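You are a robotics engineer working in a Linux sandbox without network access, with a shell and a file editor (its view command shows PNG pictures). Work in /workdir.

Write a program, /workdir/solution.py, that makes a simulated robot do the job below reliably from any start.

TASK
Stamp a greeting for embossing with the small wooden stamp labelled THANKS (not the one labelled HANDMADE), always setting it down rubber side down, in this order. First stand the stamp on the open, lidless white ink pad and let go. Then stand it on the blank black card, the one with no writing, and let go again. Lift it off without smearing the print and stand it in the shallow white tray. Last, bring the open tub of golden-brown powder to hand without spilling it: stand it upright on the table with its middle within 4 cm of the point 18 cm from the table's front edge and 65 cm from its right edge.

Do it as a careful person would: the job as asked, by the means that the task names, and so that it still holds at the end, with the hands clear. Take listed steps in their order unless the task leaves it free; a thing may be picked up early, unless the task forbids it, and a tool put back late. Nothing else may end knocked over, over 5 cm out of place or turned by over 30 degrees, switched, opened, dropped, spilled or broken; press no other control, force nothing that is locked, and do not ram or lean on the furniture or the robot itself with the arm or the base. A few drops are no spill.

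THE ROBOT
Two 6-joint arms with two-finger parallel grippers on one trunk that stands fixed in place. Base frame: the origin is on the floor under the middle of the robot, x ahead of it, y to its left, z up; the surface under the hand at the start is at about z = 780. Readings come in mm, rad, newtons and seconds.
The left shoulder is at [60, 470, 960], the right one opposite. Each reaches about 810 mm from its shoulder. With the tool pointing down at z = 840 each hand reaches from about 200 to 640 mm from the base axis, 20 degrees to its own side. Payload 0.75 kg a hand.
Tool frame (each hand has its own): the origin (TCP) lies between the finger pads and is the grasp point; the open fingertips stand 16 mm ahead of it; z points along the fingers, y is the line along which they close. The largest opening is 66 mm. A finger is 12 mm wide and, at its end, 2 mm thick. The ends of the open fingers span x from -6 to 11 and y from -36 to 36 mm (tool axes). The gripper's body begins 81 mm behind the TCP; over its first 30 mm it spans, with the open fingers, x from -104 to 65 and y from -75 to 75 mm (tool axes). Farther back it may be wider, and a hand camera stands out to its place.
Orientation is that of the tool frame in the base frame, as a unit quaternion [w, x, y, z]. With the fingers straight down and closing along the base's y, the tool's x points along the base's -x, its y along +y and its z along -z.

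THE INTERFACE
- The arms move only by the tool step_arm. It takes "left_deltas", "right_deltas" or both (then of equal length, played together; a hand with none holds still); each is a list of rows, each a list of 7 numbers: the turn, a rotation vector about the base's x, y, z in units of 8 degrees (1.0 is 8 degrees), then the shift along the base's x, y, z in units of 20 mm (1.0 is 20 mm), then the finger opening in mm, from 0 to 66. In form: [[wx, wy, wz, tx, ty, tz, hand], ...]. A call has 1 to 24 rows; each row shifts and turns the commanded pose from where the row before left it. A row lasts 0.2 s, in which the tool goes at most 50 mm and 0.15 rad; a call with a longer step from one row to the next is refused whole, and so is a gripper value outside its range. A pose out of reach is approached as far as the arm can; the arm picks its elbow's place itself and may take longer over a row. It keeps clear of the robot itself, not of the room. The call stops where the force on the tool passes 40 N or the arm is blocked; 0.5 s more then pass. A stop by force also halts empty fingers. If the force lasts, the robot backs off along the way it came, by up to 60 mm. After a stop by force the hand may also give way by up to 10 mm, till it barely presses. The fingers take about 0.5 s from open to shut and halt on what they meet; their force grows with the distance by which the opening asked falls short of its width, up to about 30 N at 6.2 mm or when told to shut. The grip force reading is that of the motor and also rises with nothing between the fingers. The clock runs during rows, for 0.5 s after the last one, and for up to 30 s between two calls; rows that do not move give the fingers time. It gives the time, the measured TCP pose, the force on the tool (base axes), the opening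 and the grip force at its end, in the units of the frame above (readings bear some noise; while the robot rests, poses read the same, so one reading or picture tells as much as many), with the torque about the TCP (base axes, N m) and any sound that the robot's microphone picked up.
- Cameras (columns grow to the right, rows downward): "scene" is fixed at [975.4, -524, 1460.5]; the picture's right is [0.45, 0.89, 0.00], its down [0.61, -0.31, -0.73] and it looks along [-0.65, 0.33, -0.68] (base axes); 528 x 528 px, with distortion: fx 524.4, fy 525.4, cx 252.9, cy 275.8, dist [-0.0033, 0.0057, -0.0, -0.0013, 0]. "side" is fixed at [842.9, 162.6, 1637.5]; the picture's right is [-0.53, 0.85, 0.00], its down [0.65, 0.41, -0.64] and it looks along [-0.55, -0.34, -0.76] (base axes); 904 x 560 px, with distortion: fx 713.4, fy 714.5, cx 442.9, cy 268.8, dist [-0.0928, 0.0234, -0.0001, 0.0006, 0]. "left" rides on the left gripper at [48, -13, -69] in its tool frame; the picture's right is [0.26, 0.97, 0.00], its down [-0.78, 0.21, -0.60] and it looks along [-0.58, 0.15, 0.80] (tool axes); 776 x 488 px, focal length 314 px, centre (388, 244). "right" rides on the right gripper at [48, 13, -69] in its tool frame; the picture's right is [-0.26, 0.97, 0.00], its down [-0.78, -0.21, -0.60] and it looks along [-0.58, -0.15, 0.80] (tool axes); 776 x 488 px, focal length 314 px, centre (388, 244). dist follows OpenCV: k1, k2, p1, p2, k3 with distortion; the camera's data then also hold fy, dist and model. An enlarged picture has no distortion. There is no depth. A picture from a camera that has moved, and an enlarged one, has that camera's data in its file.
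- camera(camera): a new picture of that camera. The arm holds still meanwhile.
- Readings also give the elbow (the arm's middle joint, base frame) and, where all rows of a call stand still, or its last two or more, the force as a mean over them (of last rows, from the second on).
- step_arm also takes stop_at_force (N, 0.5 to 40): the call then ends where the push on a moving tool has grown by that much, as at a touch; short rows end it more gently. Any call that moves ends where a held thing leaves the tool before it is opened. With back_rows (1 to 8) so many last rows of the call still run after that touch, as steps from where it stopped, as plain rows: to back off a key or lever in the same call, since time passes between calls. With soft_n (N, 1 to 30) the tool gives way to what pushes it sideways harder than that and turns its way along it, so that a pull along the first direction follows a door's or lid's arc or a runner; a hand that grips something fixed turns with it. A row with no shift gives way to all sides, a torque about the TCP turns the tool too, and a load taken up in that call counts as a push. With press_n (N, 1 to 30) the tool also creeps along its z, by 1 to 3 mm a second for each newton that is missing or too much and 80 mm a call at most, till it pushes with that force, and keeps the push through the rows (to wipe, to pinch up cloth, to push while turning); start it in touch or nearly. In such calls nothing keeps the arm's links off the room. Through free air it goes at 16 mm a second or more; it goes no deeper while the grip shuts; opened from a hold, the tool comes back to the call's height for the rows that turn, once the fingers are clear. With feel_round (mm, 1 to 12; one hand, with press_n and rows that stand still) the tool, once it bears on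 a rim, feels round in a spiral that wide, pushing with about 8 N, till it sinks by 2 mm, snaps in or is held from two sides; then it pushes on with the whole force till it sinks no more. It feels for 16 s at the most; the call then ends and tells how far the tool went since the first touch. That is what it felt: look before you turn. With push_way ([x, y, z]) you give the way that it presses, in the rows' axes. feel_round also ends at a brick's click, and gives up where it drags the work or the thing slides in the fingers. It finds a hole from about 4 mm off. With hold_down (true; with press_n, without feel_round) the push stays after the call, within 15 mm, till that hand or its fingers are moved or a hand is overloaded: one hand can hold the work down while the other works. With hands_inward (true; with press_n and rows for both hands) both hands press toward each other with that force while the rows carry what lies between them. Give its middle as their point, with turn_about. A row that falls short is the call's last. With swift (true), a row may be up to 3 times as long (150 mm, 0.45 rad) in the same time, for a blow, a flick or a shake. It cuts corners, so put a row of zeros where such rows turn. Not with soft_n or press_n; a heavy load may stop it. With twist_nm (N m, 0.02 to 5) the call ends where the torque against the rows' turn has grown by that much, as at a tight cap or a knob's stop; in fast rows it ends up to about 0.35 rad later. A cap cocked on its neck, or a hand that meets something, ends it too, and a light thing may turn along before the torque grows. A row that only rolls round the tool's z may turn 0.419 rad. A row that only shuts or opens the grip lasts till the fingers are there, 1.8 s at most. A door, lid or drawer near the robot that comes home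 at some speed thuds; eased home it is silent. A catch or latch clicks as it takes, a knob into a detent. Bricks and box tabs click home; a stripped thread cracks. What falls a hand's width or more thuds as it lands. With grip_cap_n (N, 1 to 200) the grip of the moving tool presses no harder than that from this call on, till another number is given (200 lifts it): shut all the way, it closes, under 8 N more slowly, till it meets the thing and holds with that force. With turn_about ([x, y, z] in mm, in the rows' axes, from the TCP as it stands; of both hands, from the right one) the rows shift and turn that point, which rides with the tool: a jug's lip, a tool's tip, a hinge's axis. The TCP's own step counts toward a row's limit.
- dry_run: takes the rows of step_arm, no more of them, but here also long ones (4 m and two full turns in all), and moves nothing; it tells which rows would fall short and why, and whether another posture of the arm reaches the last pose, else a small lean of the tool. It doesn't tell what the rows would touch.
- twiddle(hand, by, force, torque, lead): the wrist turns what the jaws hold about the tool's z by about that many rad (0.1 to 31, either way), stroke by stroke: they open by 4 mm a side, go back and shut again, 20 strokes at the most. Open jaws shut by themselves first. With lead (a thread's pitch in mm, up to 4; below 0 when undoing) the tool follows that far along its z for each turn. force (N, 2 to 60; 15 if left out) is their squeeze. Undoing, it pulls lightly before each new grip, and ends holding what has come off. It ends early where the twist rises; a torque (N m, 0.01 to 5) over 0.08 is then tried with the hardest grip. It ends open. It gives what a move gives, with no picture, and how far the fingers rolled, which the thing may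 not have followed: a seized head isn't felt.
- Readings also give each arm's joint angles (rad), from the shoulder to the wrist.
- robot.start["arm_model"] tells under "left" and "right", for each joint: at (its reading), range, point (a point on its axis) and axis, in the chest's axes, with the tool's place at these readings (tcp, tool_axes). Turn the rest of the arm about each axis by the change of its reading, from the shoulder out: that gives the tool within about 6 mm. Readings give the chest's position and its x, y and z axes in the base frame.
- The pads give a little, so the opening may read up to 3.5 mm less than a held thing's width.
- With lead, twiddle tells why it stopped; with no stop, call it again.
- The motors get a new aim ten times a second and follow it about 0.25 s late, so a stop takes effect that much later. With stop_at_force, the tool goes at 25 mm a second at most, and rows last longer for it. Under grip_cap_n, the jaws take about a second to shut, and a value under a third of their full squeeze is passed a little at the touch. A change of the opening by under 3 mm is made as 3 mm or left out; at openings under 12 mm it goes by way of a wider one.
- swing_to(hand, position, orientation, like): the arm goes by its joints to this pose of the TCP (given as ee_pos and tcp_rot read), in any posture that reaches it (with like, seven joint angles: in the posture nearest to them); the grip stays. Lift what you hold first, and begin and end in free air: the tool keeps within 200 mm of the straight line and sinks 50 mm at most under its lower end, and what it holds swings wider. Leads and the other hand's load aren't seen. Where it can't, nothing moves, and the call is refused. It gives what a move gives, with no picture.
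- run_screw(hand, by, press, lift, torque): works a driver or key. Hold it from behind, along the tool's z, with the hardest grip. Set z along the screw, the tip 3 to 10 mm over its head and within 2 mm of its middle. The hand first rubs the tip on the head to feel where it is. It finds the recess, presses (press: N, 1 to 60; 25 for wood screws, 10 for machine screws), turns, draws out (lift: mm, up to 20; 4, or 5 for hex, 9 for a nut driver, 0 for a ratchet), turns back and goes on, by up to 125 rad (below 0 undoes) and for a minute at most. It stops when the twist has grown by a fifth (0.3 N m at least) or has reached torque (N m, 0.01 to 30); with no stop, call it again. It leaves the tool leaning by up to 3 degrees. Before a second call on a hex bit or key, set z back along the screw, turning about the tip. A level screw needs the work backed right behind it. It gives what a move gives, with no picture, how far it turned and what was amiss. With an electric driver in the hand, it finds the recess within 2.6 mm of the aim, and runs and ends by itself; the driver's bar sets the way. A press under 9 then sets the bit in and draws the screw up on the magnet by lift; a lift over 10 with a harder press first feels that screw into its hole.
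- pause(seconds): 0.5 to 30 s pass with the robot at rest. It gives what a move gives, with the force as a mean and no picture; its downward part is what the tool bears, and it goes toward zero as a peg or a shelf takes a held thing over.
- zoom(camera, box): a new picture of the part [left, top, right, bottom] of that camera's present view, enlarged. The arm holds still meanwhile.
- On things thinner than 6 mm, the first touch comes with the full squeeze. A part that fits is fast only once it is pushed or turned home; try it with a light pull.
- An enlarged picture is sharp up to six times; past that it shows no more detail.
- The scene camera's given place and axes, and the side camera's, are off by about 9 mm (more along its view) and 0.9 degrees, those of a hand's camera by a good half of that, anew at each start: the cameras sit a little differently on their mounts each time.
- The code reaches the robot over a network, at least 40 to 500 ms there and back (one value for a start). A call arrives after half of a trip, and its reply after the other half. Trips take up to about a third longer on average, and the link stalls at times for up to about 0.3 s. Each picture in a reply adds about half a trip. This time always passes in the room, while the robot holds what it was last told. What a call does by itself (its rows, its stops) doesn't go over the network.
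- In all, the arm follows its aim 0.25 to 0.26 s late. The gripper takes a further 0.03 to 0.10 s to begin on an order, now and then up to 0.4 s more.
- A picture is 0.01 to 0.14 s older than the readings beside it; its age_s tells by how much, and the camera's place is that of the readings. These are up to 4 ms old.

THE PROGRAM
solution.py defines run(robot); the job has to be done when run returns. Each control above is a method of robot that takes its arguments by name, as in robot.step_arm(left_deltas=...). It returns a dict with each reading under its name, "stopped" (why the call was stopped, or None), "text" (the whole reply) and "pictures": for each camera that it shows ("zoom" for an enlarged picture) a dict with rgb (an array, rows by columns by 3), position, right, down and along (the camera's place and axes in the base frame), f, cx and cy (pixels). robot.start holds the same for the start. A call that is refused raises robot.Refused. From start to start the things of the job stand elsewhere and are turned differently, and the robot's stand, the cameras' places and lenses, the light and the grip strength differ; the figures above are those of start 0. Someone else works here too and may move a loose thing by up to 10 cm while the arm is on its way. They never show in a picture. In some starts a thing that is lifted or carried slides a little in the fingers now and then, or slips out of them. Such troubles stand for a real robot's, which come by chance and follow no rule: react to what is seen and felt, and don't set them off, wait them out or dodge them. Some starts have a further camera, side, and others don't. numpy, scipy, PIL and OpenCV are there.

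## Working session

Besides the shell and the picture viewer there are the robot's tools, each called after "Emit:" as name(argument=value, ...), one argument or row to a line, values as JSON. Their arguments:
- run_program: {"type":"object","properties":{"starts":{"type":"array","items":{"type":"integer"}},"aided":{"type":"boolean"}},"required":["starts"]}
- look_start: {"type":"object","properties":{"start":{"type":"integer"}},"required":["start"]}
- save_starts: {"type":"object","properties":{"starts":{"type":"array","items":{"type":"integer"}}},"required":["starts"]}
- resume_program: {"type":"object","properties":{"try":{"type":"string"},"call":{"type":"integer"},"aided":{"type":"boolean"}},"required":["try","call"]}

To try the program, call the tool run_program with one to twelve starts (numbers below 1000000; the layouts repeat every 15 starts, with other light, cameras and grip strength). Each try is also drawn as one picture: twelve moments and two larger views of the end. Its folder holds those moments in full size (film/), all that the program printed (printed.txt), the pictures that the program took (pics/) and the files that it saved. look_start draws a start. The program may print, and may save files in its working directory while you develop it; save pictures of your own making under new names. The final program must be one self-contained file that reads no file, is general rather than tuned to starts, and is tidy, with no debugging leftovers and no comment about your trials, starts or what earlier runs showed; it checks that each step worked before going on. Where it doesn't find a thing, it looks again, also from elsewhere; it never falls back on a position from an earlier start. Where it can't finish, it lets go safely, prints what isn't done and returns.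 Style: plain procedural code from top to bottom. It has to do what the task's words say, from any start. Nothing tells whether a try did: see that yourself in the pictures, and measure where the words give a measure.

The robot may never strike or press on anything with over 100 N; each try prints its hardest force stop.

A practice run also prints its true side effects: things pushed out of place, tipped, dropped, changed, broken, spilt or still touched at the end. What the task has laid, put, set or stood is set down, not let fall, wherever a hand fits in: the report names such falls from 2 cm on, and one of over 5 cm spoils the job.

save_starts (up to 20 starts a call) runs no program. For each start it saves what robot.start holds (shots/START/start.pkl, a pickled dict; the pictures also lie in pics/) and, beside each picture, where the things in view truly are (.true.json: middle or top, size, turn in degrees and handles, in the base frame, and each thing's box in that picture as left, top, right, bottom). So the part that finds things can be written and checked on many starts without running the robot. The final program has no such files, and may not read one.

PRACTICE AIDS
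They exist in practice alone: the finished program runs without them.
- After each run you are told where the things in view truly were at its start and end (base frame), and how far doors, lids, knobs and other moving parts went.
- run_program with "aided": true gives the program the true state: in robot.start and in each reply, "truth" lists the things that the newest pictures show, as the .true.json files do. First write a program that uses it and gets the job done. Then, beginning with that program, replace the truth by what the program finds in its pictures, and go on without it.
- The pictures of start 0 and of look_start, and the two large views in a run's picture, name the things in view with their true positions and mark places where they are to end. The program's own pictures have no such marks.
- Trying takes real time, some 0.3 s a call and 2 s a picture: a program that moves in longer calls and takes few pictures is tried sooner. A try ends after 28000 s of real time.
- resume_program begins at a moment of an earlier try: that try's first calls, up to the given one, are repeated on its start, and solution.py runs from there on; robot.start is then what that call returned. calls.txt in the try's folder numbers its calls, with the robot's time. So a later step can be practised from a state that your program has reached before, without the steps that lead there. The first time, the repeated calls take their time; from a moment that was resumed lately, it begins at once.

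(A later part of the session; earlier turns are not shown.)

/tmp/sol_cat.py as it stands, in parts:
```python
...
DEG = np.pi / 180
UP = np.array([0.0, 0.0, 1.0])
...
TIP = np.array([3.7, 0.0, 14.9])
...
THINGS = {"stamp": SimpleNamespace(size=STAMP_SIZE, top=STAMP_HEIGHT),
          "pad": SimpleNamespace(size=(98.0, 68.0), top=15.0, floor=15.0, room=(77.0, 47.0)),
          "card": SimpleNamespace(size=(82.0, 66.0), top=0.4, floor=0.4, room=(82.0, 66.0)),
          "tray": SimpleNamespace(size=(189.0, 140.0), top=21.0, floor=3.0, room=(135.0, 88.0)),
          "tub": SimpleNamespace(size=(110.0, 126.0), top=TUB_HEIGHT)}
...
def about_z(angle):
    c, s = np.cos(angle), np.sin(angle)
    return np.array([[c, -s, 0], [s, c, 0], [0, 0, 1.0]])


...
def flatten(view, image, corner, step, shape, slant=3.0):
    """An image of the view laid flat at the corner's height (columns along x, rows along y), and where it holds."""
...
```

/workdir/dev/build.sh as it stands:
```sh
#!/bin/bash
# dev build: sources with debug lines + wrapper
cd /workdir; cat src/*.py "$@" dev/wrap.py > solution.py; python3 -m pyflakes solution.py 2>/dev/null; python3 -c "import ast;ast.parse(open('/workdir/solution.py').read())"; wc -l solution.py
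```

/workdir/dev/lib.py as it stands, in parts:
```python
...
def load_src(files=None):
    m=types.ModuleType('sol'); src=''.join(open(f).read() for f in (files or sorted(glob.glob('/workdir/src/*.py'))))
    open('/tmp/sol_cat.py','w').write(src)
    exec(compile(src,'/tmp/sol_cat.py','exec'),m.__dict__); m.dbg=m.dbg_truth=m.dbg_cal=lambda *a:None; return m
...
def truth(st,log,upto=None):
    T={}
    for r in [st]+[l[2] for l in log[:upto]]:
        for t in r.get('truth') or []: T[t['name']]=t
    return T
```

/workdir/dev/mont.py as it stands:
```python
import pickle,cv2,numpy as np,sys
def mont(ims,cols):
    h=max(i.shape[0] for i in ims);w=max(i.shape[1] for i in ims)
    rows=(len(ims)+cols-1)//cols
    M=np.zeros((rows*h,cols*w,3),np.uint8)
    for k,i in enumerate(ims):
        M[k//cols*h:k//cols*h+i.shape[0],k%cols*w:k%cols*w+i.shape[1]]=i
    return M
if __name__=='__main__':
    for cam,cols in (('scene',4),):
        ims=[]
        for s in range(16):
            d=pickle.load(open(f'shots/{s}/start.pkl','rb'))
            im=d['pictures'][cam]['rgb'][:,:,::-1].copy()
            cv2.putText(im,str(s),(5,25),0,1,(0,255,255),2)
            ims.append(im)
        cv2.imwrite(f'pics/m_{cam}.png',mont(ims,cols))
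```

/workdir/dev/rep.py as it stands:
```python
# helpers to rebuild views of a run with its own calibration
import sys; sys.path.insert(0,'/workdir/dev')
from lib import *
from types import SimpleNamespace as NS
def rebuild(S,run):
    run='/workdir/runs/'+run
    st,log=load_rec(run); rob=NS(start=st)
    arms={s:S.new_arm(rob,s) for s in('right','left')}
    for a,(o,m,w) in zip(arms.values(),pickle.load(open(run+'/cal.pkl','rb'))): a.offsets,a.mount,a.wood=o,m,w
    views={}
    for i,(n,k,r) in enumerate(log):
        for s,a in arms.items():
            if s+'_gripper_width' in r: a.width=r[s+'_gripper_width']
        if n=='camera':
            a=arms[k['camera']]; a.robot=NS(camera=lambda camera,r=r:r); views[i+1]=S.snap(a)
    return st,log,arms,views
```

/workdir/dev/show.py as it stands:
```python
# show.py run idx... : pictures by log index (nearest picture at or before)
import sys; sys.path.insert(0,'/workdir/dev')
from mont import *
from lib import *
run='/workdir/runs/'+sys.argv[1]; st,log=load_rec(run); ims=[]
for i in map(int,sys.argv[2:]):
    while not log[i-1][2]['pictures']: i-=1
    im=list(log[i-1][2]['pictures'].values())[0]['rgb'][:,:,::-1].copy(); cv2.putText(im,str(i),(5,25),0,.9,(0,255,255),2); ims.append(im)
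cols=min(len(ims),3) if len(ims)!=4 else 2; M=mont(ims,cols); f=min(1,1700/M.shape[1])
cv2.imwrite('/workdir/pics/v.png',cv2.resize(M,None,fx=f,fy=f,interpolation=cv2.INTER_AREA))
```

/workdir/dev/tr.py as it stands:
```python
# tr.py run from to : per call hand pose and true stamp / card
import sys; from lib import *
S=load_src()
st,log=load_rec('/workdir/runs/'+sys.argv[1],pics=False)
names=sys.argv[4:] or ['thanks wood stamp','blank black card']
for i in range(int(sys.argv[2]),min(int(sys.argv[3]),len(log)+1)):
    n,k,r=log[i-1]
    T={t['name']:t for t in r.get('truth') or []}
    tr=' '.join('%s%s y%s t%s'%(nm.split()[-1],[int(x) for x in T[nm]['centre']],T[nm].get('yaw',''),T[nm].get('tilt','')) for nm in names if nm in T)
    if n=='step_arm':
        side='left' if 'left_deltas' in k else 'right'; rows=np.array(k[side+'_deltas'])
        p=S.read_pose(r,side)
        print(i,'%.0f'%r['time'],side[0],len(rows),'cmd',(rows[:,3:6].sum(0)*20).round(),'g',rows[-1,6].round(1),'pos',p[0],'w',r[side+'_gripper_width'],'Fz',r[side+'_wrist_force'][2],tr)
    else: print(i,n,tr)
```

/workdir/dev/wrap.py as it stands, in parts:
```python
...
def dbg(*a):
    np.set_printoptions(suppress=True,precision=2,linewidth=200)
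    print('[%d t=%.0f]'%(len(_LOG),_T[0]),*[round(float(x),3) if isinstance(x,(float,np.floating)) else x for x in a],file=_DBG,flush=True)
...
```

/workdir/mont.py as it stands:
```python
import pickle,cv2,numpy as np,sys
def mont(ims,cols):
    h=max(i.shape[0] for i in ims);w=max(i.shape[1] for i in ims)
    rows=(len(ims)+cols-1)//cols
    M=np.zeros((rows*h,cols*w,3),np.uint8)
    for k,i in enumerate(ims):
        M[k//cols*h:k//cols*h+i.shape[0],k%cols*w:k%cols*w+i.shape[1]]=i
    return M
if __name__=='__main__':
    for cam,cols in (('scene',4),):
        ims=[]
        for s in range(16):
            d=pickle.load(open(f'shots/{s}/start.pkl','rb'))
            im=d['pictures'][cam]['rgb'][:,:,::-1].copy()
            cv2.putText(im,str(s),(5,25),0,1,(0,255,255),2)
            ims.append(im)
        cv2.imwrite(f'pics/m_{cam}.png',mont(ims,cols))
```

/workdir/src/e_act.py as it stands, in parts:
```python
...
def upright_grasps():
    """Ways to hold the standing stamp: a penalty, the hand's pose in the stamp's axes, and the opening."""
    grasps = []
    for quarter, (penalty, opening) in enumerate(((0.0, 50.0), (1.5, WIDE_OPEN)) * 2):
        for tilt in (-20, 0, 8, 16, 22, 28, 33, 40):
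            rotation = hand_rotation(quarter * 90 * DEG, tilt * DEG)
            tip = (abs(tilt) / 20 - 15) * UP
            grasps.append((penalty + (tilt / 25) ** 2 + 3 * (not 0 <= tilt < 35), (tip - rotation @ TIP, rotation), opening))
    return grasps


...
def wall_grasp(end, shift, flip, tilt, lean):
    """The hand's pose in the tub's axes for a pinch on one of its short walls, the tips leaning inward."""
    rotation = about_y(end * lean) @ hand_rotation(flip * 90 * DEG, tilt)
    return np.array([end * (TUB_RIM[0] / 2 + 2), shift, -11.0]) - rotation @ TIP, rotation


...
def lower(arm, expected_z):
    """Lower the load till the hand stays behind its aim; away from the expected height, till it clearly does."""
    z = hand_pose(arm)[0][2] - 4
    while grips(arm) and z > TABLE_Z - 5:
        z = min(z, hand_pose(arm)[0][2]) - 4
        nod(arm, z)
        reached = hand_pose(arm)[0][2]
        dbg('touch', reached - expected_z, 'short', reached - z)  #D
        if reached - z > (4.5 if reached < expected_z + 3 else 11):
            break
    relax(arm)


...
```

```bash
cd /workdir && for a in "013_start11 176 240" "013_start12 170 184" "013_start4 180 195"; do echo $a; python3 dev/tr.py $a "champagne powder tub" | grep -v camera | cut -c1-170; done; grep touch runs/013_start11/dbg.txt
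```

```text
013_start11 176 240
177 290 r 5 cmd [  7.   1. -22.] g 28.0 pos [ 640.9 -276.   828.8] w 27.8 Fz 2.2 tub[698, -266, 807] y-85.0 t0
178 291 r 1 cmd [0. 0. 0.] g 13.0 pos [ 641.3 -276.2  829. ] w 12.7 Fz 1.7 tub[696, -266, 807] y-86.0 t0
179 292 r 1 cmd [0. 0. 0.] g 7.0 pos [ 641.6 -276.4  828. ] w 8.3 Fz 1.9 tub[697, -267, 816] y-86.0 t12
180 298 r 1 cmd [0. 0. 0.] g 0.0 pos [ 642.1 -276.3  828.1] w 8.3 Fz 3.5 tub[698, -266, 816] y-86.0 t12
182 300 r 4 cmd [ 0.  2. 33.] g 0.0 pos [ 639.4 -275.9  834.1] w 8.3 Fz -9.5 tub[695, -266, 820] y-85.0 t10
183 302 r 4 cmd [ 1. -2.  2.] g 0.0 pos [ 641.2 -276.   835.6] w 8.3 Fz -6.4 tub[697, -266, 823] y-85.0 t11
184 303 r 4 cmd [ 1. -2.  5.] g 0.0 pos [ 642.7 -277.9  841.5] w 8.3 Fz -5.2 tub[698, -268, 829] y-86.0 t11
185 304 r 3 cmd [-1.  2.  3.] g 0.0 pos [ 641.8 -276.2  844.5] w 8.3 Fz -4.7 tub[698, -266, 832] y-85.0 t12
187 308 r 11 cmd [-83. -18.  -4.] g 0.0 pos [ 559.8 -295.7  849.7] w 8.3 Fz -4.7 tub[614, -282, 835] y-82.0 t9
188 311 r 11 cmd [-84. -24.  -6.] g 0.0 pos [ 478.2 -319.1  851. ] w 8.3 Fz -5.4 tub[531, -303, 832] y-78.0 t6
189 313 r 11 cmd [-85. -24.  -6.] g 0.0 pos [ 438.5 -330.1  853.2] w 0.0 Fz -0.1 tub[504, -307, 807] y-77.0 t0
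191 314 r 1 cmd [ 1. -0.  0.] g 0.0 pos [ 438.6 -330.1  853.2] w 0.0 Fz -0.7 tub[504, -307, 807] y-77.0 t0
192 316 r 1 cmd [-1.  0. -0.] g 8.0 pos [ 438.6 -330.   853.2] w 8.1 Fz 0.6 tub[504, -307, 807] y-77.0 t0
193 317 r 1 cmd [0. 0. 0.] g 28.0 pos [ 438.5 -329.8  853.2] w 28.1 Fz 0.0 tub[504, -307, 807] y-77.0 t0
194 319 r 7 cmd [-10.   0.  58.] g 28.0 pos [ 427.4 -331.4  900.3] w 28.1 Fz -10.2 tub[504, -307, 807] y-77.0 t0
195 322 r 12 cmd [65. 25. 51.] g 28.0 pos [ 493.8 -303.4  962.7] w 28.1 Fz -5.3 tub[504, -307, 807] y-77.0 t0
196 324 r 1 cmd [0. 0. 0.] g 66.0 pos [ 493.9 -303.5  962.8] w 66.0 Fz -0.5 tub[504, -307, 807] y-77.0 t0
198 329 r 12 cmd [-46. -21. -64.] g 66.0 pos [ 449.1 -326.8  888.6] w 66.0 Fz -2.9 tub[504, -307, 807] y-77.0 t0
199 330 r 1 cmd [0. 0. 0.] g 28.0 pos [ 448.6 -326.9  888.8] w 28.1 Fz -1.9 tub[504, -307, 807] y-77.0 t0
201 333 r 6 cmd [  1.   0. -51.] g 28.0 pos [ 451.8 -325.3  853.2] w 28.1 Fz 6.6 tub[504, -307, 807] y-77.0 t0
203 336 r 5 cmd [  2.   0. -21.] g 28.0 pos [ 453.5 -323.9  832. ] w 28.1 Fz 6.5 tub[504, -307, 807] y-77.0 t0
204 337 r 1 cmd [0. 0. 0.] g 13.0 pos [ 453.5 -323.9  830.6] w 13.0 Fz 6.7 tub[504, -307, 807] y-77.0 t0
205 338 r 1 cmd [0. 0. 0.] g 7.0 pos [ 453.2 -324.   830.4] w 8.6 Fz 3.8 tub[503, -307, 807] y-76.0 t0
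206 344 r 1 cmd [0. 0. 0.] g 0.0 pos [ 453.1 -324.1  830.2] w 8.6 Fz 3.8 tub[503, -307, 808] y-76.0 t1
208 345 r 4 cmd [ 8.  1. 37.] g 0.0 pos [ 453.1 -324.5  848.1] w 8.6 Fz -12.0 tub[502, -308, 822] y-76.0 t2
210 349 r 10 cmd [-78. -19.  -9.] g 0.0 pos [ 379.2 -344.7  849.4] w 0.0 Fz 1.7 tub[426, -329, 804] y-76.0 t4
212 350 r 1 cmd [ 1. -0. -0.] g 0.0 pos [ 379.1 -344.9  849.3] w 0.0 Fz -1.2 tub[426, -329, 804] y-76.0 t4
213 353 r 1 cmd [-1.  0. -0.] g 8.0 pos [ 379.1 -344.6  849.4] w 8.1 Fz 2.1 tub[426, -329, 804] y-76.0 t4
214 354 r 1 cmd [0. 0. 0.] g 28.0 pos [ 379.1 -344.4  849.3] w 28.1 Fz 2.4 tub[426, -329, 804] y-76.0 t4
215 356 r 8 cmd [-4.  1. 59.] g 28.0 pos [ 372.7 -346.6  898.3] w 28.1 Fz -10.3 tub[426, -329, 804] y-76.0 t4
216 359 r 12 cmd [59. 26. 55.] g 28.0 pos [ 434.  -317.8  963.1] w 28.1 Fz -4.6 tub[426, -329, 804] y-76.0 t4
217 361 r 1 cmd [0. 0. 0.] g 66.0 pos [ 434.1 -317.8  963.2] w 66.0 Fz -1.3 tub[426, -329, 804] y-76.0 t4
219 366 r 12 cmd [-65. -29. -69.] g 66.0 pos [ 369.7 -347.4  888.7] w 66.0 Fz -1.3 tub[426, -329, 804] y-76.0 t4
220 367 r 1 cmd [0. 0. 0.] g 28.0 pos [ 369.5 -347.4  888.7] w 28.1 Fz -3.2 tub[426, -329, 804] y-76.0 t4
222 371 r 6 cmd [  1.  -1. -47.] g 28.0 pos [ 372.6 -346.9  851.9] w 28.1 Fz 7.7 tub[426, -329, 804] y-76.0 t4
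223 372 r 3 cmd [ 3.  1. 15.] g 28.0 pos [ 372.8 -347.3  855.5] w 28.1 Fz -3.9 tub[426, -329, 804] y-76.0 t4
225 374 r 5 cmd [ -1.  -0. -35.] g 28.0 pos [ 374.5 -347.5  831.3] w 28.1 Fz 6.7 tub[426, -329, 804] y-76.0 t4
226 376 r 1 cmd [0. 0. 0.] g 13.0 pos [ 374.2 -347.6  831. ] w 13.0 Fz 4.9 tub[426, -329, 804] y-76.0 t4
227 376 r 1 cmd [0. 0. 0.] g 7.0 pos [ 374.  -347.5  830.9] w 6.0 Fz 4.1 tub[423, -330, 804] y-76.0 t4
228 378 r 1 cmd [0. 0. 0.] g 0.0 pos [ 373.8 -347.5  830.8] w 1.8 Fz 7.1 tub[421, -331, 801] y-77.0 t0
230 379 r 4 cmd [ 7.  5. 33.] g 0.0 pos [ 374.7 -344.9  848.6] w 1.8 Fz -12.3 tub[421, -328, 817] y-77.0 t3
232 382 r 10 cmd [-72. -21.  -9.] g 0.0 pos [ 307.5 -364.3  848.8] w 1.8 Fz -4.5 tub[354, -347, 816] y-76.0 t3
234 384 r 4 cmd [  1.   0. -23.] g 0.0 pos [ 311.1 -362.6  833. ] w 1.8 Fz 8.4 tub[358, -345, 802] y-76.0 t1
235 386 r 5 cmd [-4. -1. -8.] g 0.0 pos [ 310.8 -363.2  830.7] w 1.8 Fz 21.5 tub[357, -345, 801] y-76.0 t0
236 388 r 6 cmd [-2. -1. -4.] g 0.0 pos [ 310.9 -363.2  830.6] w 1.8 Fz 32.3 tub[357, -345, 801] y-76.0 t0
237 390 r 7 cmd [-2. -1. -4.] g 0.0 pos [ 310.9 -363.   830.5] w 1.8 Fz 2.5 tub[358, -345, 801] y-76.0 t0
238 391 r 1 cmd [0. 0. 0.] g 0.0 pos [ 311.  -363.   830.6] w 1.8 Fz 1.6 tub[358, -345, 801] y-76.0 t0
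013_start12 170 184
170 278 r 6 cmd [ 10.   1. -32.] g 28.0 pos [ 581.4 -254.2  854.7] w 27.9 Fz 3.2 tub[600, -200, 807] y-16.0 t0
172 281 r 5 cmd [  5.   2. -23.] g 28.0 pos [ 584.4 -253.4  830.3] w 27.9 Fz 2.8 tub[600, -200, 807] y-16.0 t0
173 282 r 3 cmd [0. 0. 1.] g 28.0 pos [ 585.9 -252.3  831.2] w 27.9 Fz -0.6 tub[600, -200, 807] y-16.0 t0
174 283 r 1 cmd [0. 0. 0.] g 13.0 pos [ 586.1 -252.1  831.3] w 12.9 Fz 0.9 tub[600, -200, 807] y-16.0 t0
175 285 r 1 cmd [0. 0. 0.] g 7.0 pos [ 586.2 -252.1  831.8] w 8.2 Fz 3.0 tub[600, -201, 807] y-17.0 t0
176 286 r 1 cmd [0. 0. 0.] g 0.0 pos [ 586.5 -252.1  831.7] w 8.2 Fz 2.1 tub[600, -201, 807] y-17.0 t0
178 288 r 4 cmd [ 2.  5. 36.] g 0.0 pos [ 584.2 -252.7  840.5] w 8.2 Fz -10.6 tub[598, -202, 816] y-16.0 t1
179 289 r 3 cmd [1. 0. 6.] g 0.0 pos [ 585.4 -251.4  847.2] w 8.2 Fz -8.3 tub[599, -200, 823] y-16.0 t0
181 292 r 9 cmd [-61. -38.  -8.] g 0.0 pos [ 527.6 -285.2  851.6] w 0.0 Fz -0.4 tub[555, -230, 807] y-19.0 t0
183 293 r 1 cmd [ 0.  0. -0.] g 0.0 pos [ 527.7 -285.3  851.6] w 0.0 Fz -1.7 tub[555, -230, 807] y-19.0 t0
013_start4 180 195
181 303 r 6 cmd [ 11.  -3. -33.] g 28.0 pos [ 651.8 -378.8  853.4] w 27.8 Fz 2.3 tub[689, -335, 807] y151.0 t0
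183 305 r 5 cmd [  9.  -3. -22.] g 28.0 pos [ 660.7 -381.4  831.1] w 27.8 Fz 3.2 tub[689, -335, 807] y151.0 t0
184 306 r 1 cmd [0. 0. 0.] g 13.0 pos [ 660.9 -381.3  831. ] w 12.7 Fz 3.6 tub[689, -335, 807] y151.0 t0
185 307 r 1 cmd [0. 0. 0.] g 7.0 pos [ 661.8 -381.2  831.4] w 7.8 Fz 1.4 tub[689, -336, 807] y150.0 t0
186 308 r 1 cmd [0. 0. 0.] g 0.0 pos [ 661.9 -381.2  831.4] w 8.1 Fz 1.0 tub[690, -336, 807] y150.0 t0
188 310 r 4 cmd [ 3.  1. 39.] g 0.0 pos [ 662.1 -381.6  843.4] w 8.1 Fz -6.7 tub[689, -336, 819] y151.0 t0
189 312 r 3 cmd [-6.  2. -4.] g 0.0 pos [ 656.8 -380.9  841.7] w 8.1 Fz -5.4 tub[684, -336, 817] y150.0 t1
190 313 r 3 cmd [ 7. -0.  9.] g 0.0 pos [ 662.3 -380.8  850.1] w 7.6 Fz -8.2 tub[691, -336, 823] y149.0 t1
192 317 r 10 cmd [-79.   1.  -7.] g 0.0 pos [ 585.5 -379.7  853.4] w 0.0 Fz 0.6 tub[640, -343, 807] y144.0 t0
194 318 r 1 cmd [0. 0. 0.] g 0.0 pos [ 585.5 -379.6  853.4] w 0.0 Fz -0.1 tub[640, -343, 807] y144.0 t0
[69 t=134] touch 0.927 short -0.75
[70 t=136] touch 0.828 short 3.9
[71 t=138] touch 0.529 short 7.601
[155 t=250] touch 4.018 short 1.997
[156 t=252] touch -0.505 short 1.474
[157 t=253] touch -0.872 short 5.107
[235 t=386] touch 5.145 short 5.703
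[236 t=388] touch 5.046 short 9.603
[237 t=390] touch 4.939 short 13.497
```

```bash
cd /workdir; for r in runs/012_* runs/013_*; do echo -n "$r  slides:"; grep "slid \[" $r/dbg.txt | python3 -c "
import sys,re
o=[]
for l in sys.stdin:
    m=re.findall(r'\[([^\]]*)\]',l); v=[float(x) for x in m[1].split()]
    if v[2]<-3: o.append('%s:%.0f'%(m[0].split()[0],v[2]))
print(*o,end=' ')"; echo -n " stops: "; grep STOPPED $r/dbg.txt | sed -E 's/\[([0-9]+) .*: the (held|force).*/\1\2/' | tr '\n' ' '; echo -n " pinch: "; grep pinched $r/dbg.txt | awk '{printf "%s@%s ",$5,$1}'; echo; done
```

```text
runs/012_start1  slides:67:-5 191:-3  stops: 93held 161held  pinch: @[213 TRUE@[214 
runs/012_start11  slides:63:-8 96:-4  stops:  pinch: @[191 TRUE@[192 
runs/012_start2  slides:  stops:  pinch: @[166 TRUE@[167 
runs/012_start3  slides:140:-5  stops:  pinch: @[170 TRUE@[171 
runs/012_start5  slides:  stops:  pinch: @[170 TRUE@[171 
runs/012_start6  slides:  stops: 90held  pinch: @[187 TRUE@[188 
runs/012_start7  slides:  stops:  pinch: @[163 TRUE@[164 
runs/012_start9  slides:  stops:  pinch: @[173 TRUE@[174 
runs/013_start0  slides:  stops:  pinch: 8.0@[173 
runs/013_start10  slides:  stops:  pinch: 8.0@[175 
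runs/013_start11  slides:62:-5 100:-12 153:-6  stops: 189held 210held 237force  pinch: 8.3@[181 8.6@[207 1.8@[229 
runs/013_start12  slides:  stops: 181held  pinch: 8.2@[177 8.6@[199 
runs/013_start13  slides:151:-4  stops:  pinch: 8.3@[180 
runs/013_start4  slides:67:-4  stops: 192held  pinch: 8.1@[187 8.4@[212 
runs/013_start8  slides:90:-3  stops:  pinch: 8.1@[169 
runs/013_start9  slides:154:-12  stops:  pinch: 8.6@[183 
```

```bash
cd /workdir && python3 dev/show.py 013_start11 181 186 229 231
```

```text
(no output)
```

View /workdir/pics/v.png

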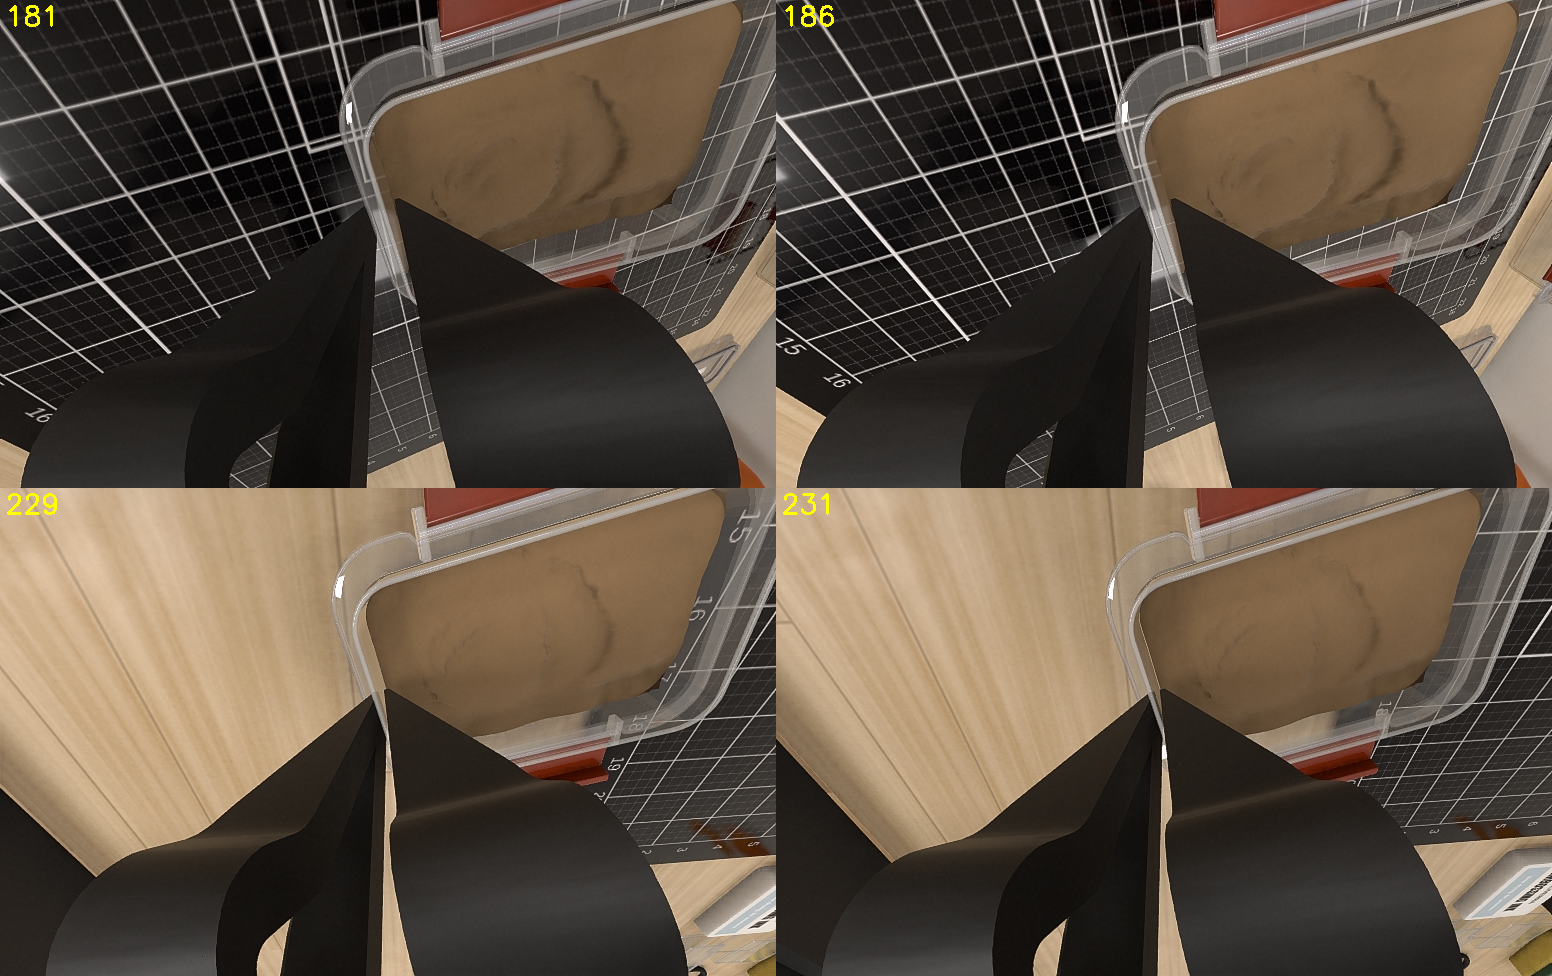

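```bash
cd /workdir && cat > dev/pow.py <<'EOF'
from rep import *
S=load_src()
for run,ids in (('013_start11',(171,174,176)),('013_start12',None),('013_start4',None),('013_start0',None)):
    st,log,arms,views=rebuild(S,run)
    import re
    ids=[int(l[1:].split()[0]) for l in open('/workdir/runs/'+run+'/dbg.txt') if '] rim' in l][:3]
    T=truth(st,log,ids[0]); t=T['champagne powder tub']; c=np.array(t['centre'],float)
    out=[]
    for z in range(795,828,2):
        fl=[]
        for i in ids:
            v=views[i]; g=np.log(v.rgb[...,0].astype(np.float32)+8)
            f,seen=S.flatten(v,g,np.r_[c[:2]-24,z],0.5,(96,96)); f=cv2.GaussianBlur(f,(0,0),1.5)-cv2.GaussianBlur(f,(0,0),8); fl.append((f,seen))
        m=fl[0][1]&fl[2][1]&fl[1][1]
        out.append('%d:%.2f'%(z,np.corrcoef(fl[0][0][m],fl[2][0][m])[0,1]))
    print(run,t.get('foot_top_z'),*out)
EOF
cd dev && python3 pow.py; cd ..; python3 - <<'EOF'
import pickle
st,log=pickle.load(open('/workdir/runs/013_start11/rec.pkl','rb'))
for t in st['truth']:
    if 'tub' in t['name']: print(t)
print(log[188][2]['text'][:900])
EOF
```

```text
013_start11 [786.0, 828.0] 795:0.05 797:0.02 799:0.02 801:-0.00 803:0.10 805:0.17 807:0.40 809:0.66 811:0.80 813:0.67 815:0.35 817:0.08 819:-0.04 821:-0.09 823:-0.04 825:0.03 827:0.08
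013_start12 [786.0, 828.0] 795:-0.12 797:-0.08 799:-0.05 801:0.03 803:0.19 805:0.36 807:0.52 809:0.70 811:0.81 813:0.80 815:0.69 817:0.49 819:0.26 821:0.07 823:-0.06 825:-0.17 827:-0.27
013_start4 [786.0, 828.0] 795:-0.04 797:0.04 799:0.15 801:0.25 803:0.35 805:0.46 807:0.60 809:0.70 811:0.76 813:0.78 815:0.73 817:0.62 819:0.48 821:0.31 823:0.12 825:-0.13 827:-0.16
013_start0 [786.0, 828.0] 795:-0.01 797:0.02 799:0.06 801:0.12 803:0.21 805:0.33 807:0.48 809:0.62 811:0.73 813:0.76 815:0.73 817:0.60 819:0.41 821:0.26 823:0.15 825:0.10 827:0.11
{'name': 'champagne powder tub', 'centre': [698.0, -266.0, 807.0], 'size': [77.0, 110.0, 42.0], 'yaw': -85.0, 'tilt': 0, 'foot_top_z': [786.0, 828.0]}
time: 312.8
left_ee_pos: [334.2, 416.6, 1033.0]
left_tcp_rot: [0.007, -0.013, 1.0, -0.025]
left_wrist_force: [-1.4, 2.3, -1.0]
left_ft_torque: [-0.16, -0.25, -0.02]
left_gripper_width: 65.8
left_finger_force: 0.1
left_joint angles: [0.161, -0.272, 0.0, 1.951, 0.047, 1.44, 0.178]
left_elbow: [36.9, 474.1, 1265.0]
right_ee_pos: [438.5, -330.1, 853.2]
right_tcp_rot: [0.052, 0.614, 0.785, 0.072]
right_wrist_force: [-0.1, 0.5, -0.1]
right_ft_torque: [-0.08, -0.02, 0.02]
right_gripper_width: 0.0
right_finger_force: 26.3
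right_joint angles: [0.361, 0.253, 0.0, 1.983, -0.019, 0.73, 1.698]
right_elbow: [184.0, -423.1, 1234.8]
right joints allow a turn about the tool's z of: [1.222, -4.712]
chest position: [0.1, 0.2, 960.1]
chest axes: [[1.0, 0.0, 0.0], [0.0, 1.0, 0.0], [0.0, 0.0, 1.0]]
stopped in row 5 (right hand): the held thing left the tool; the commanded pose is now the measured one
```

```bash
cd /workdir && cp -r src src_v2 && python3 - <<'EOF'
import re
p='src/e_act.py'; s=open(p).read()
s=s.replace("tip = (abs(tilt) / 20 - 15) * UP","tip = (abs(tilt) / 20 - 16.5) * UP")
s=s.replace("shift, -11.0]) - rotation @ TIP","shift, -12.5]) - rotation @ TIP")
s=s.replace("(4.5 if reached < expected_z + 3 else 11)","(4.5 if reached < expected_z + 7 else 11)")
open(p,'w').write(s)
EOF
cat > dev/x_moved.py <<'EOF'

_take_stock = take_stock
def take_stock(arms):
    room = _take_stock(arms)
    rng = np.random.default_rng(int(abs(room.places['stamp'][0][0]) * 10))
    for name in THINGS:
        a = rng.uniform(0, 2 * np.pi); r = rng.choice([15, 30, 60, 100, 100])
        p, R = room.places[name]; t = rng.uniform(-.4, .4)
        room.places[name] = p + [r * np.cos(a), r * np.sin(a), 0], about_z(t) @ R
        dbg('FAKE', name, room.places[name][0] - p, t / DEG)
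    return room
EOF
dev/build.sh dev/x_moved.py
```

```text
1392 solution.py
```

Emit:
run_program(
  starts=[14,16,18,24],
  aided=true,
)

```text
start 14: the program ran to its end; ended at 93 s after 43 calls; force stops 0; side effects: none; picture: runs/014_start14/film.png
truly, at the start (base frame, mm): thanks wood stamp middle [541.0, -333.0, 793.0], turned -155.0 degrees; clear ink pad middle [418.0, -238.0, 787.0], turned 12.0 degrees; blank black card middle [450.0, -120.0, 780.0], its own corners [[415.0, -81.0, 780.0], [419.0, -163.0, 780.0], [485.0, -159.0, 780.0], [481.0, -77.0, 780.0]], 100% lying open; powder catch tray middle [420.0, 117.0, 791.0], turned 99.0 degrees; champagne powder tub middle [657.0, -280.0, 807.0], turned 47.0 degrees; table front strip top [425.0, -250.0, 780.0], turned -90.0 degrees; left clip middle [622.0, -317.0, 822.0], turned to 62.0 degrees (shut 0.0, open 95.0); powder spoon middle [600.0, -635.0, 787.0], turned 82.0 degrees; thank you stamp middle [650.0, 19.0, 788.0], turned -90.0 degrees; love stamp middle [668.0, 27.0, 788.0], turned -90.0 degrees; big dandelion stamp middle [679.0, -31.0, 788.0], turned -90.0 degrees; second dandelion stamp middle [680.0, -12.0, 788.0], turned -90.0 degrees
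truly, at the end (base frame, mm): thanks wood stamp middle [541.0, -333.0, 793.0], turned -155.0 degrees; clear ink pad middle [418.0, -238.0, 787.0], turned 12.0 degrees; blank black card middle [450.0, -120.0, 780.0], its own corners [[415.0, -81.0, 780.0], [419.0, -163.0, 780.0], [485.0, -159.0, 780.0], [481.0, -77.0, 780.0]], 100% lying open; powder catch tray middle [420.0, 117.0, 791.0], turned 99.0 degrees; champagne powder tub middle [657.0, -280.0, 807.0], turned 47.0 degrees; table front strip top [425.0, -250.0, 780.0], turned -90.0 degrees; kraft gift tag middle [610.0, 365.0, 780.0], its own corners [[585.0, 391.0, 780.0], [590.0, 321.0, 780.0], [636.0, 325.0, 780.0], [631.0, 395.0, 780.0]], 100% lying open; white gift tag middle [610.0, 475.0, 780.0], its own corners [[590.0, 505.0, 780.0], [583.0, 435.0, 780.0], [629.0, 431.0, 780.0], [635.0, 501.0, 780.0]], 100% lying open; powder spoon middle [600.0, -635.0, 787.0], turned 82.0 degrees; left clip middle [622.0, -317.0, 822.0], turned to 62.0 degrees (shut 0.0, open 95.0); blank cream card middle [615.0, 250.0, 780.0], its own corners [[585.0, 297.0, 780.0], [579.0, 207.0, 780.0], [645.0, 203.0, 780.0], [651.0, 293.0, 780.0]], 100% lying open
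truly, parts that move: left clip turns from 0 (shut) to 95 (open) degrees: 62 at the start, 62 to 62 on the way, 62 at the end; heat tool switch slides from 0 (shut) to 8 (open) mm: 0 at the start, 0 to 0 on the way, 0 at the end; right clip turns from 0 (shut) to 95 (open) degrees: 96 at the start, 96 to 96 on the way, 96 at the end
Not done: stand the stamp on the ink pad; stand it on the black card; stand it in the tray; fetch the tub.

start 16: the program ran to its end; ended at 330 s after 234 calls; force stops 0; side effects: harm booked: smeared (blank black card, law emboss: 0.0 to 0.601); picture: runs/014_start16/film.png
truly, at the start (base frame, mm): thanks wood stamp middle [438.0, -215.0, 793.0], turned 27.0 degrees; clear ink pad middle [312.0, -153.0, 787.0], turned -86.0 degrees; blank black card middle [350.0, -20.0, 780.0], its own corners [[315.0, 19.0, 780.0], [319.0, -63.0, 780.0], [385.0, -59.0, 780.0], [381.0, 23.0, 780.0]], 100% lying open; powder catch tray middle [332.0, 186.0, 791.0], turned 155.0 degrees; champagne powder tub middle [547.0, -239.0, 807.0], turned 116.0 degrees; table front strip top [325.0, -150.0, 780.0], turned -90.0 degrees; thank you stamp middle [550.0, 119.0, 788.0], turned -90.0 degrees; left clip middle [569.0, -285.0, 822.0], turned to 62.0 degrees (shut 0.0, open 95.0); right clip middle [524.0, -192.0, 816.0], turned to 96.0 degrees (shut 0.0, open 95.0); love stamp middle [568.0, 127.0, 788.0], turned -90.0 degrees; big dandelion stamp middle [579.0, 69.0, 788.0], turned -90.0 degrees; second dandelion stamp middle [580.0, 88.0, 788.0], turned -90.0 degrees; hello stamp middle [589.0, 141.0, 788.0], turned -90.0 degrees; clear stamp sheet middle [608.0, 117.0, 786.0], turned -66.0 degrees; powder spoon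 middle [500.0, -535.0, 787.0], turned 82.0 degrees; wish stamp middle [626.0, 151.0, 788.0], turned -90.0 degrees
truly, at the end (base frame, mm): thanks wood stamp middle [331.0, 186.0, 797.0], turned -57.0 degrees; clear ink pad middle [312.0, -153.0, 787.0], turned -86.0 degrees; blank black card middle [352.0, -19.0, 780.0], its own corners [[316.0, 19.0, 780.0], [323.0, -63.0, 780.0], [388.0, -58.0, 780.0], [382.0, 24.0, 780.0]], 100% lying open; powder catch tray middle [332.0, 186.0, 791.0], turned 155.0 degrees; champagne powder tub middle [387.0, -302.0, 801.0], turned 116.0 degrees; table front strip top [325.0, -150.0, 780.0], turned -90.0 degrees; left clip middle [409.0, -348.0, 816.0], turned to 62.0 degrees (shut 0.0, open 95.0); powder spoon middle [500.0, -535.0, 787.0], turned 82.0 degrees; right clip middle [364.0, -254.0, 810.0], turned to 96.0 degrees (shut 0.0, open 95.0); kraft gift tag middle [510.0, 465.0, 780.0], its own corners [[485.0, 491.0, 780.0], [490.0, 421.0, 780.0], [536.0, 425.0, 780.0], [531.0, 494.0, 780.0]], 100% lying open; blank cream card middle [515.0, 350.0, 780.0], its own corners [[485.0, 397.0, 780.0], [479.0, 307.0, 780.0], [545.0, 303.0, 780.0], [551.0, 392.0, 780.0]], 100% lying open; white gift tag middle [510.0, 575.0, 780.0], its own corners [[490.0, 605.0, 780.0], [484.0, 535.0, 780.0], [529.0, 531.0, 780.0], [535.0, 601.0, 780.0]], 100% lying open; heat tool switch middle [575.0, -654.0, 835.0], slid to 0.0 (shut 0.0, open 8.0); heat tool middle [575.0, -651.0, 805.0], turned -82.0 degrees; fine brush middle [485.0, -710.0, 785.0], turned -88.0 degrees; coral ink lid middle [620.0, 350.0, 793.0], turned -94.0 degrees
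truly, parts that move: left clip turns from 0 (shut) to 95 (open) degrees: 62 at the start, 62 to 62 on the way, 62 at the end; right clip turns from 0 (shut) to 95 (open) degrees: 96 at the start, 96 to 96 on the way, 96 at the end; heat tool switch slides from 0 (shut) to 8 (open) mm: 0 at the start, 0 to 0 on the way, 0 at the end
All steps are done.

start 18: the program ran to its end; ended at 396 s after 270 calls; force stops 0; side effects: none; picture: runs/014_start18/film.png
truly, at the start (base frame, mm): thanks wood stamp middle [433.0, -294.0, 793.0], turned -20.0 degrees; clear ink pad middle [371.0, -175.0, 787.0], turned -94.0 degrees; blank black card middle [450.0, -70.0, 780.0], its own corners [[415.0, -31.0, 780.0], [419.0, -113.0, 780.0], [485.0, -109.0, 780.0], [481.0, -27.0, 780.0]], 100% lying open; powder catch tray middle [386.0, 133.0, 791.0], turned -175.0 degrees; champagne powder tub middle [685.0, -322.0, 807.0], turned 163.0 degrees; table front strip top [425.0, -200.0, 780.0], turned -90.0 degrees; thank you stamp middle [650.0, 69.0, 788.0], turned -90.0 degrees; right clip middle [635.0, -307.0, 816.0], turned to 96.0 degrees (shut 0.0, open 95.0); love stamp middle [668.0, 77.0, 788.0], turned -90.0 degrees; big dandelion stamp middle [679.0, 19.0, 788.0], turned -90.0 degrees; second dandelion stamp middle [680.0, 38.0, 788.0], turned -90.0 degrees; clear stamp sheet middle [708.0, 67.0, 786.0], turned -66.0 degrees; wish stamp middle [726.0, 101.0, 788.0], turned -90.0 degrees; blank cream card middle [615.0, 300.0, 780.0], its own corners [[585.0, 347.0, 780.0], [579.0, 257.0, 780.0], [645.0, 253.0, 780.0], [651.0, 343.0, 780.0]], 100% lying open
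truly, at the end (base frame, mm): thanks wood stamp middle [390.0, 134.0, 797.0], turned 65.0 degrees; clear ink pad middle [369.0, -175.0, 787.0], turned -94.0 degrees; blank black card middle [450.0, -70.0, 780.0], its own corners [[416.0, -30.0, 780.0], [419.0, -112.0, 780.0], [485.0, -110.0, 780.0], [482.0, -28.0, 780.0]], 100% lying open; powder catch tray middle [386.0, 133.0, 791.0], turned -175.0 degrees; champagne powder tub middle [470.0, -356.0, 801.0], turned 133.0 degrees; table front strip top [425.0, -200.0, 780.0], turned -90.0 degrees; left clip middle [505.0, -393.0, 816.0], turned to 62.0 degrees (shut 0.0, open 95.0); right clip middle [434.0, -318.0, 810.0], turned to 96.0 degrees (shut 0.0, open 95.0); kraft gift tag middle [610.0, 415.0, 780.0], its own corners [[585.0, 441.0, 780.0], [590.0, 371.0, 780.0], [636.0, 375.0, 780.0], [631.0, 445.0, 780.0]], 100% lying open; powder spoon middle [600.0, -585.0, 787.0], turned 82.0 degrees; blank cream card middle [615.0, 300.0, 780.0], its own corners [[585.0, 347.0, 780.0], [579.0, 257.0, 780.0], [645.0, 253.0, 780.0], [651.0, 343.0, 780.0]], 100% lying open; handmade wood stamp middle [710.0, 500.0, 793.0], turned -98.0 degrees
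truly, parts that move: right clip turns from 0 (shut) to 95 (open) degrees: 96 at the start, 96 to 96 on the way, 96 at the end; heat tool switch slides from 0 (shut) to 8 (open) mm: 0 at the start, 0 to 0 on the way, 0 at the end; left clip turns from 0 (shut) to 95 (open) degrees: 62 at the start, 62 to 62 on the way, 62 at the end
All steps are done.

start 24: the program ran to its end; ended at 369 s after 241 calls; force stops 0; side effects: none; picture: runs/014_start24/film.png
truly, at the start (base frame, mm): thanks wood stamp middle [521.0, -160.0, 793.0], turned -143.0 degrees; clear ink pad middle [335.0, -194.0, 787.0], turned -144.0 degrees; blank black card middle [450.0, -70.0, 780.0], its own corners [[415.0, -31.0, 780.0], [419.0, -113.0, 780.0], [485.0, -109.0, 780.0], [481.0, -27.0, 780.0]], 100% lying open; powder catch tray middle [467.0, 119.0, 791.0], turned 142.0 degrees; champagne powder tub middle [749.0, -272.0, 807.0], turned 75.0 degrees; table front strip top [425.0, -200.0, 780.0], turned -90.0 degrees; powder spoon middle [600.0, -585.0, 787.0], turned 82.0 degrees; left clip middle [736.0, -321.0, 822.0], turned to 62.0 degrees (shut 0.0, open 95.0)
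truly, at the end (base frame, mm): thanks wood stamp middle [466.0, 102.0, 797.0], turned -177.0 degrees; clear ink pad middle [335.0, -194.0, 787.0], turned -144.0 degrees; blank black card middle [450.0, -70.0, 780.0], its own corners [[415.0, -31.0, 780.0], [419.0, -113.0, 780.0], [485.0, -109.0, 780.0], [480.0, -28.0, 780.0]], 100% lying open; powder catch tray middle [467.0, 119.0, 791.0], turned 142.0 degrees; champagne powder tub middle [470.0, -351.0, 801.0], turned 76.0 degrees; table front strip top [425.0, -200.0, 780.0], turned -90.0 degrees; left clip middle [457.0, -400.0, 816.0], turned to 62.0 degrees (shut 0.0, open 95.0); right clip middle [483.0, -300.0, 810.0], turned to 96.0 degrees (shut 0.0, open 95.0); kraft gift tag middle [610.0, 415.0, 780.0], its own corners [[585.0, 441.0, 780.0], [590.0, 371.0, 780.0], [636.0, 375.0, 780.0], [631.0, 445.0, 780.0]], 100% lying open; powder spoon middle [600.0, -585.0, 787.0], turned 82.0 degrees; white gift tag middle [610.0, 525.0, 780.0], its own corners [[590.0, 555.0, 780.0], [583.0, 485.0, 780.0], [629.0, 481.0, 780.0], [635.0, 551.0, 780.0]], 100% lying open; blank cream card middle [615.0, 300.0, 780.0], its own corners [[585.0, 347.0, 780.0], [579.0, 257.0, 780.0], [645.0, 253.0, 780.0], [651.0, 343.0, 780.0]], 100% lying open; handmade wood stamp middle [710.0, 500.0, 793.0], turned -98.0 degrees
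truly, parts that move: left clip turns from 0 (shut) to 95 (open) degrees: 62 at the start, 62 to 62 on the way, 62 at the end; heat tool switch slides from 0 (shut) to 8 (open) mm: 0 at the start, 0 to 0 on the way, 0 at the end; right clip turns from 0 (shut) to 95 (open) degrees: 96 at the start, 96 to 96 on the way, 96 at the end
All steps are done.
```

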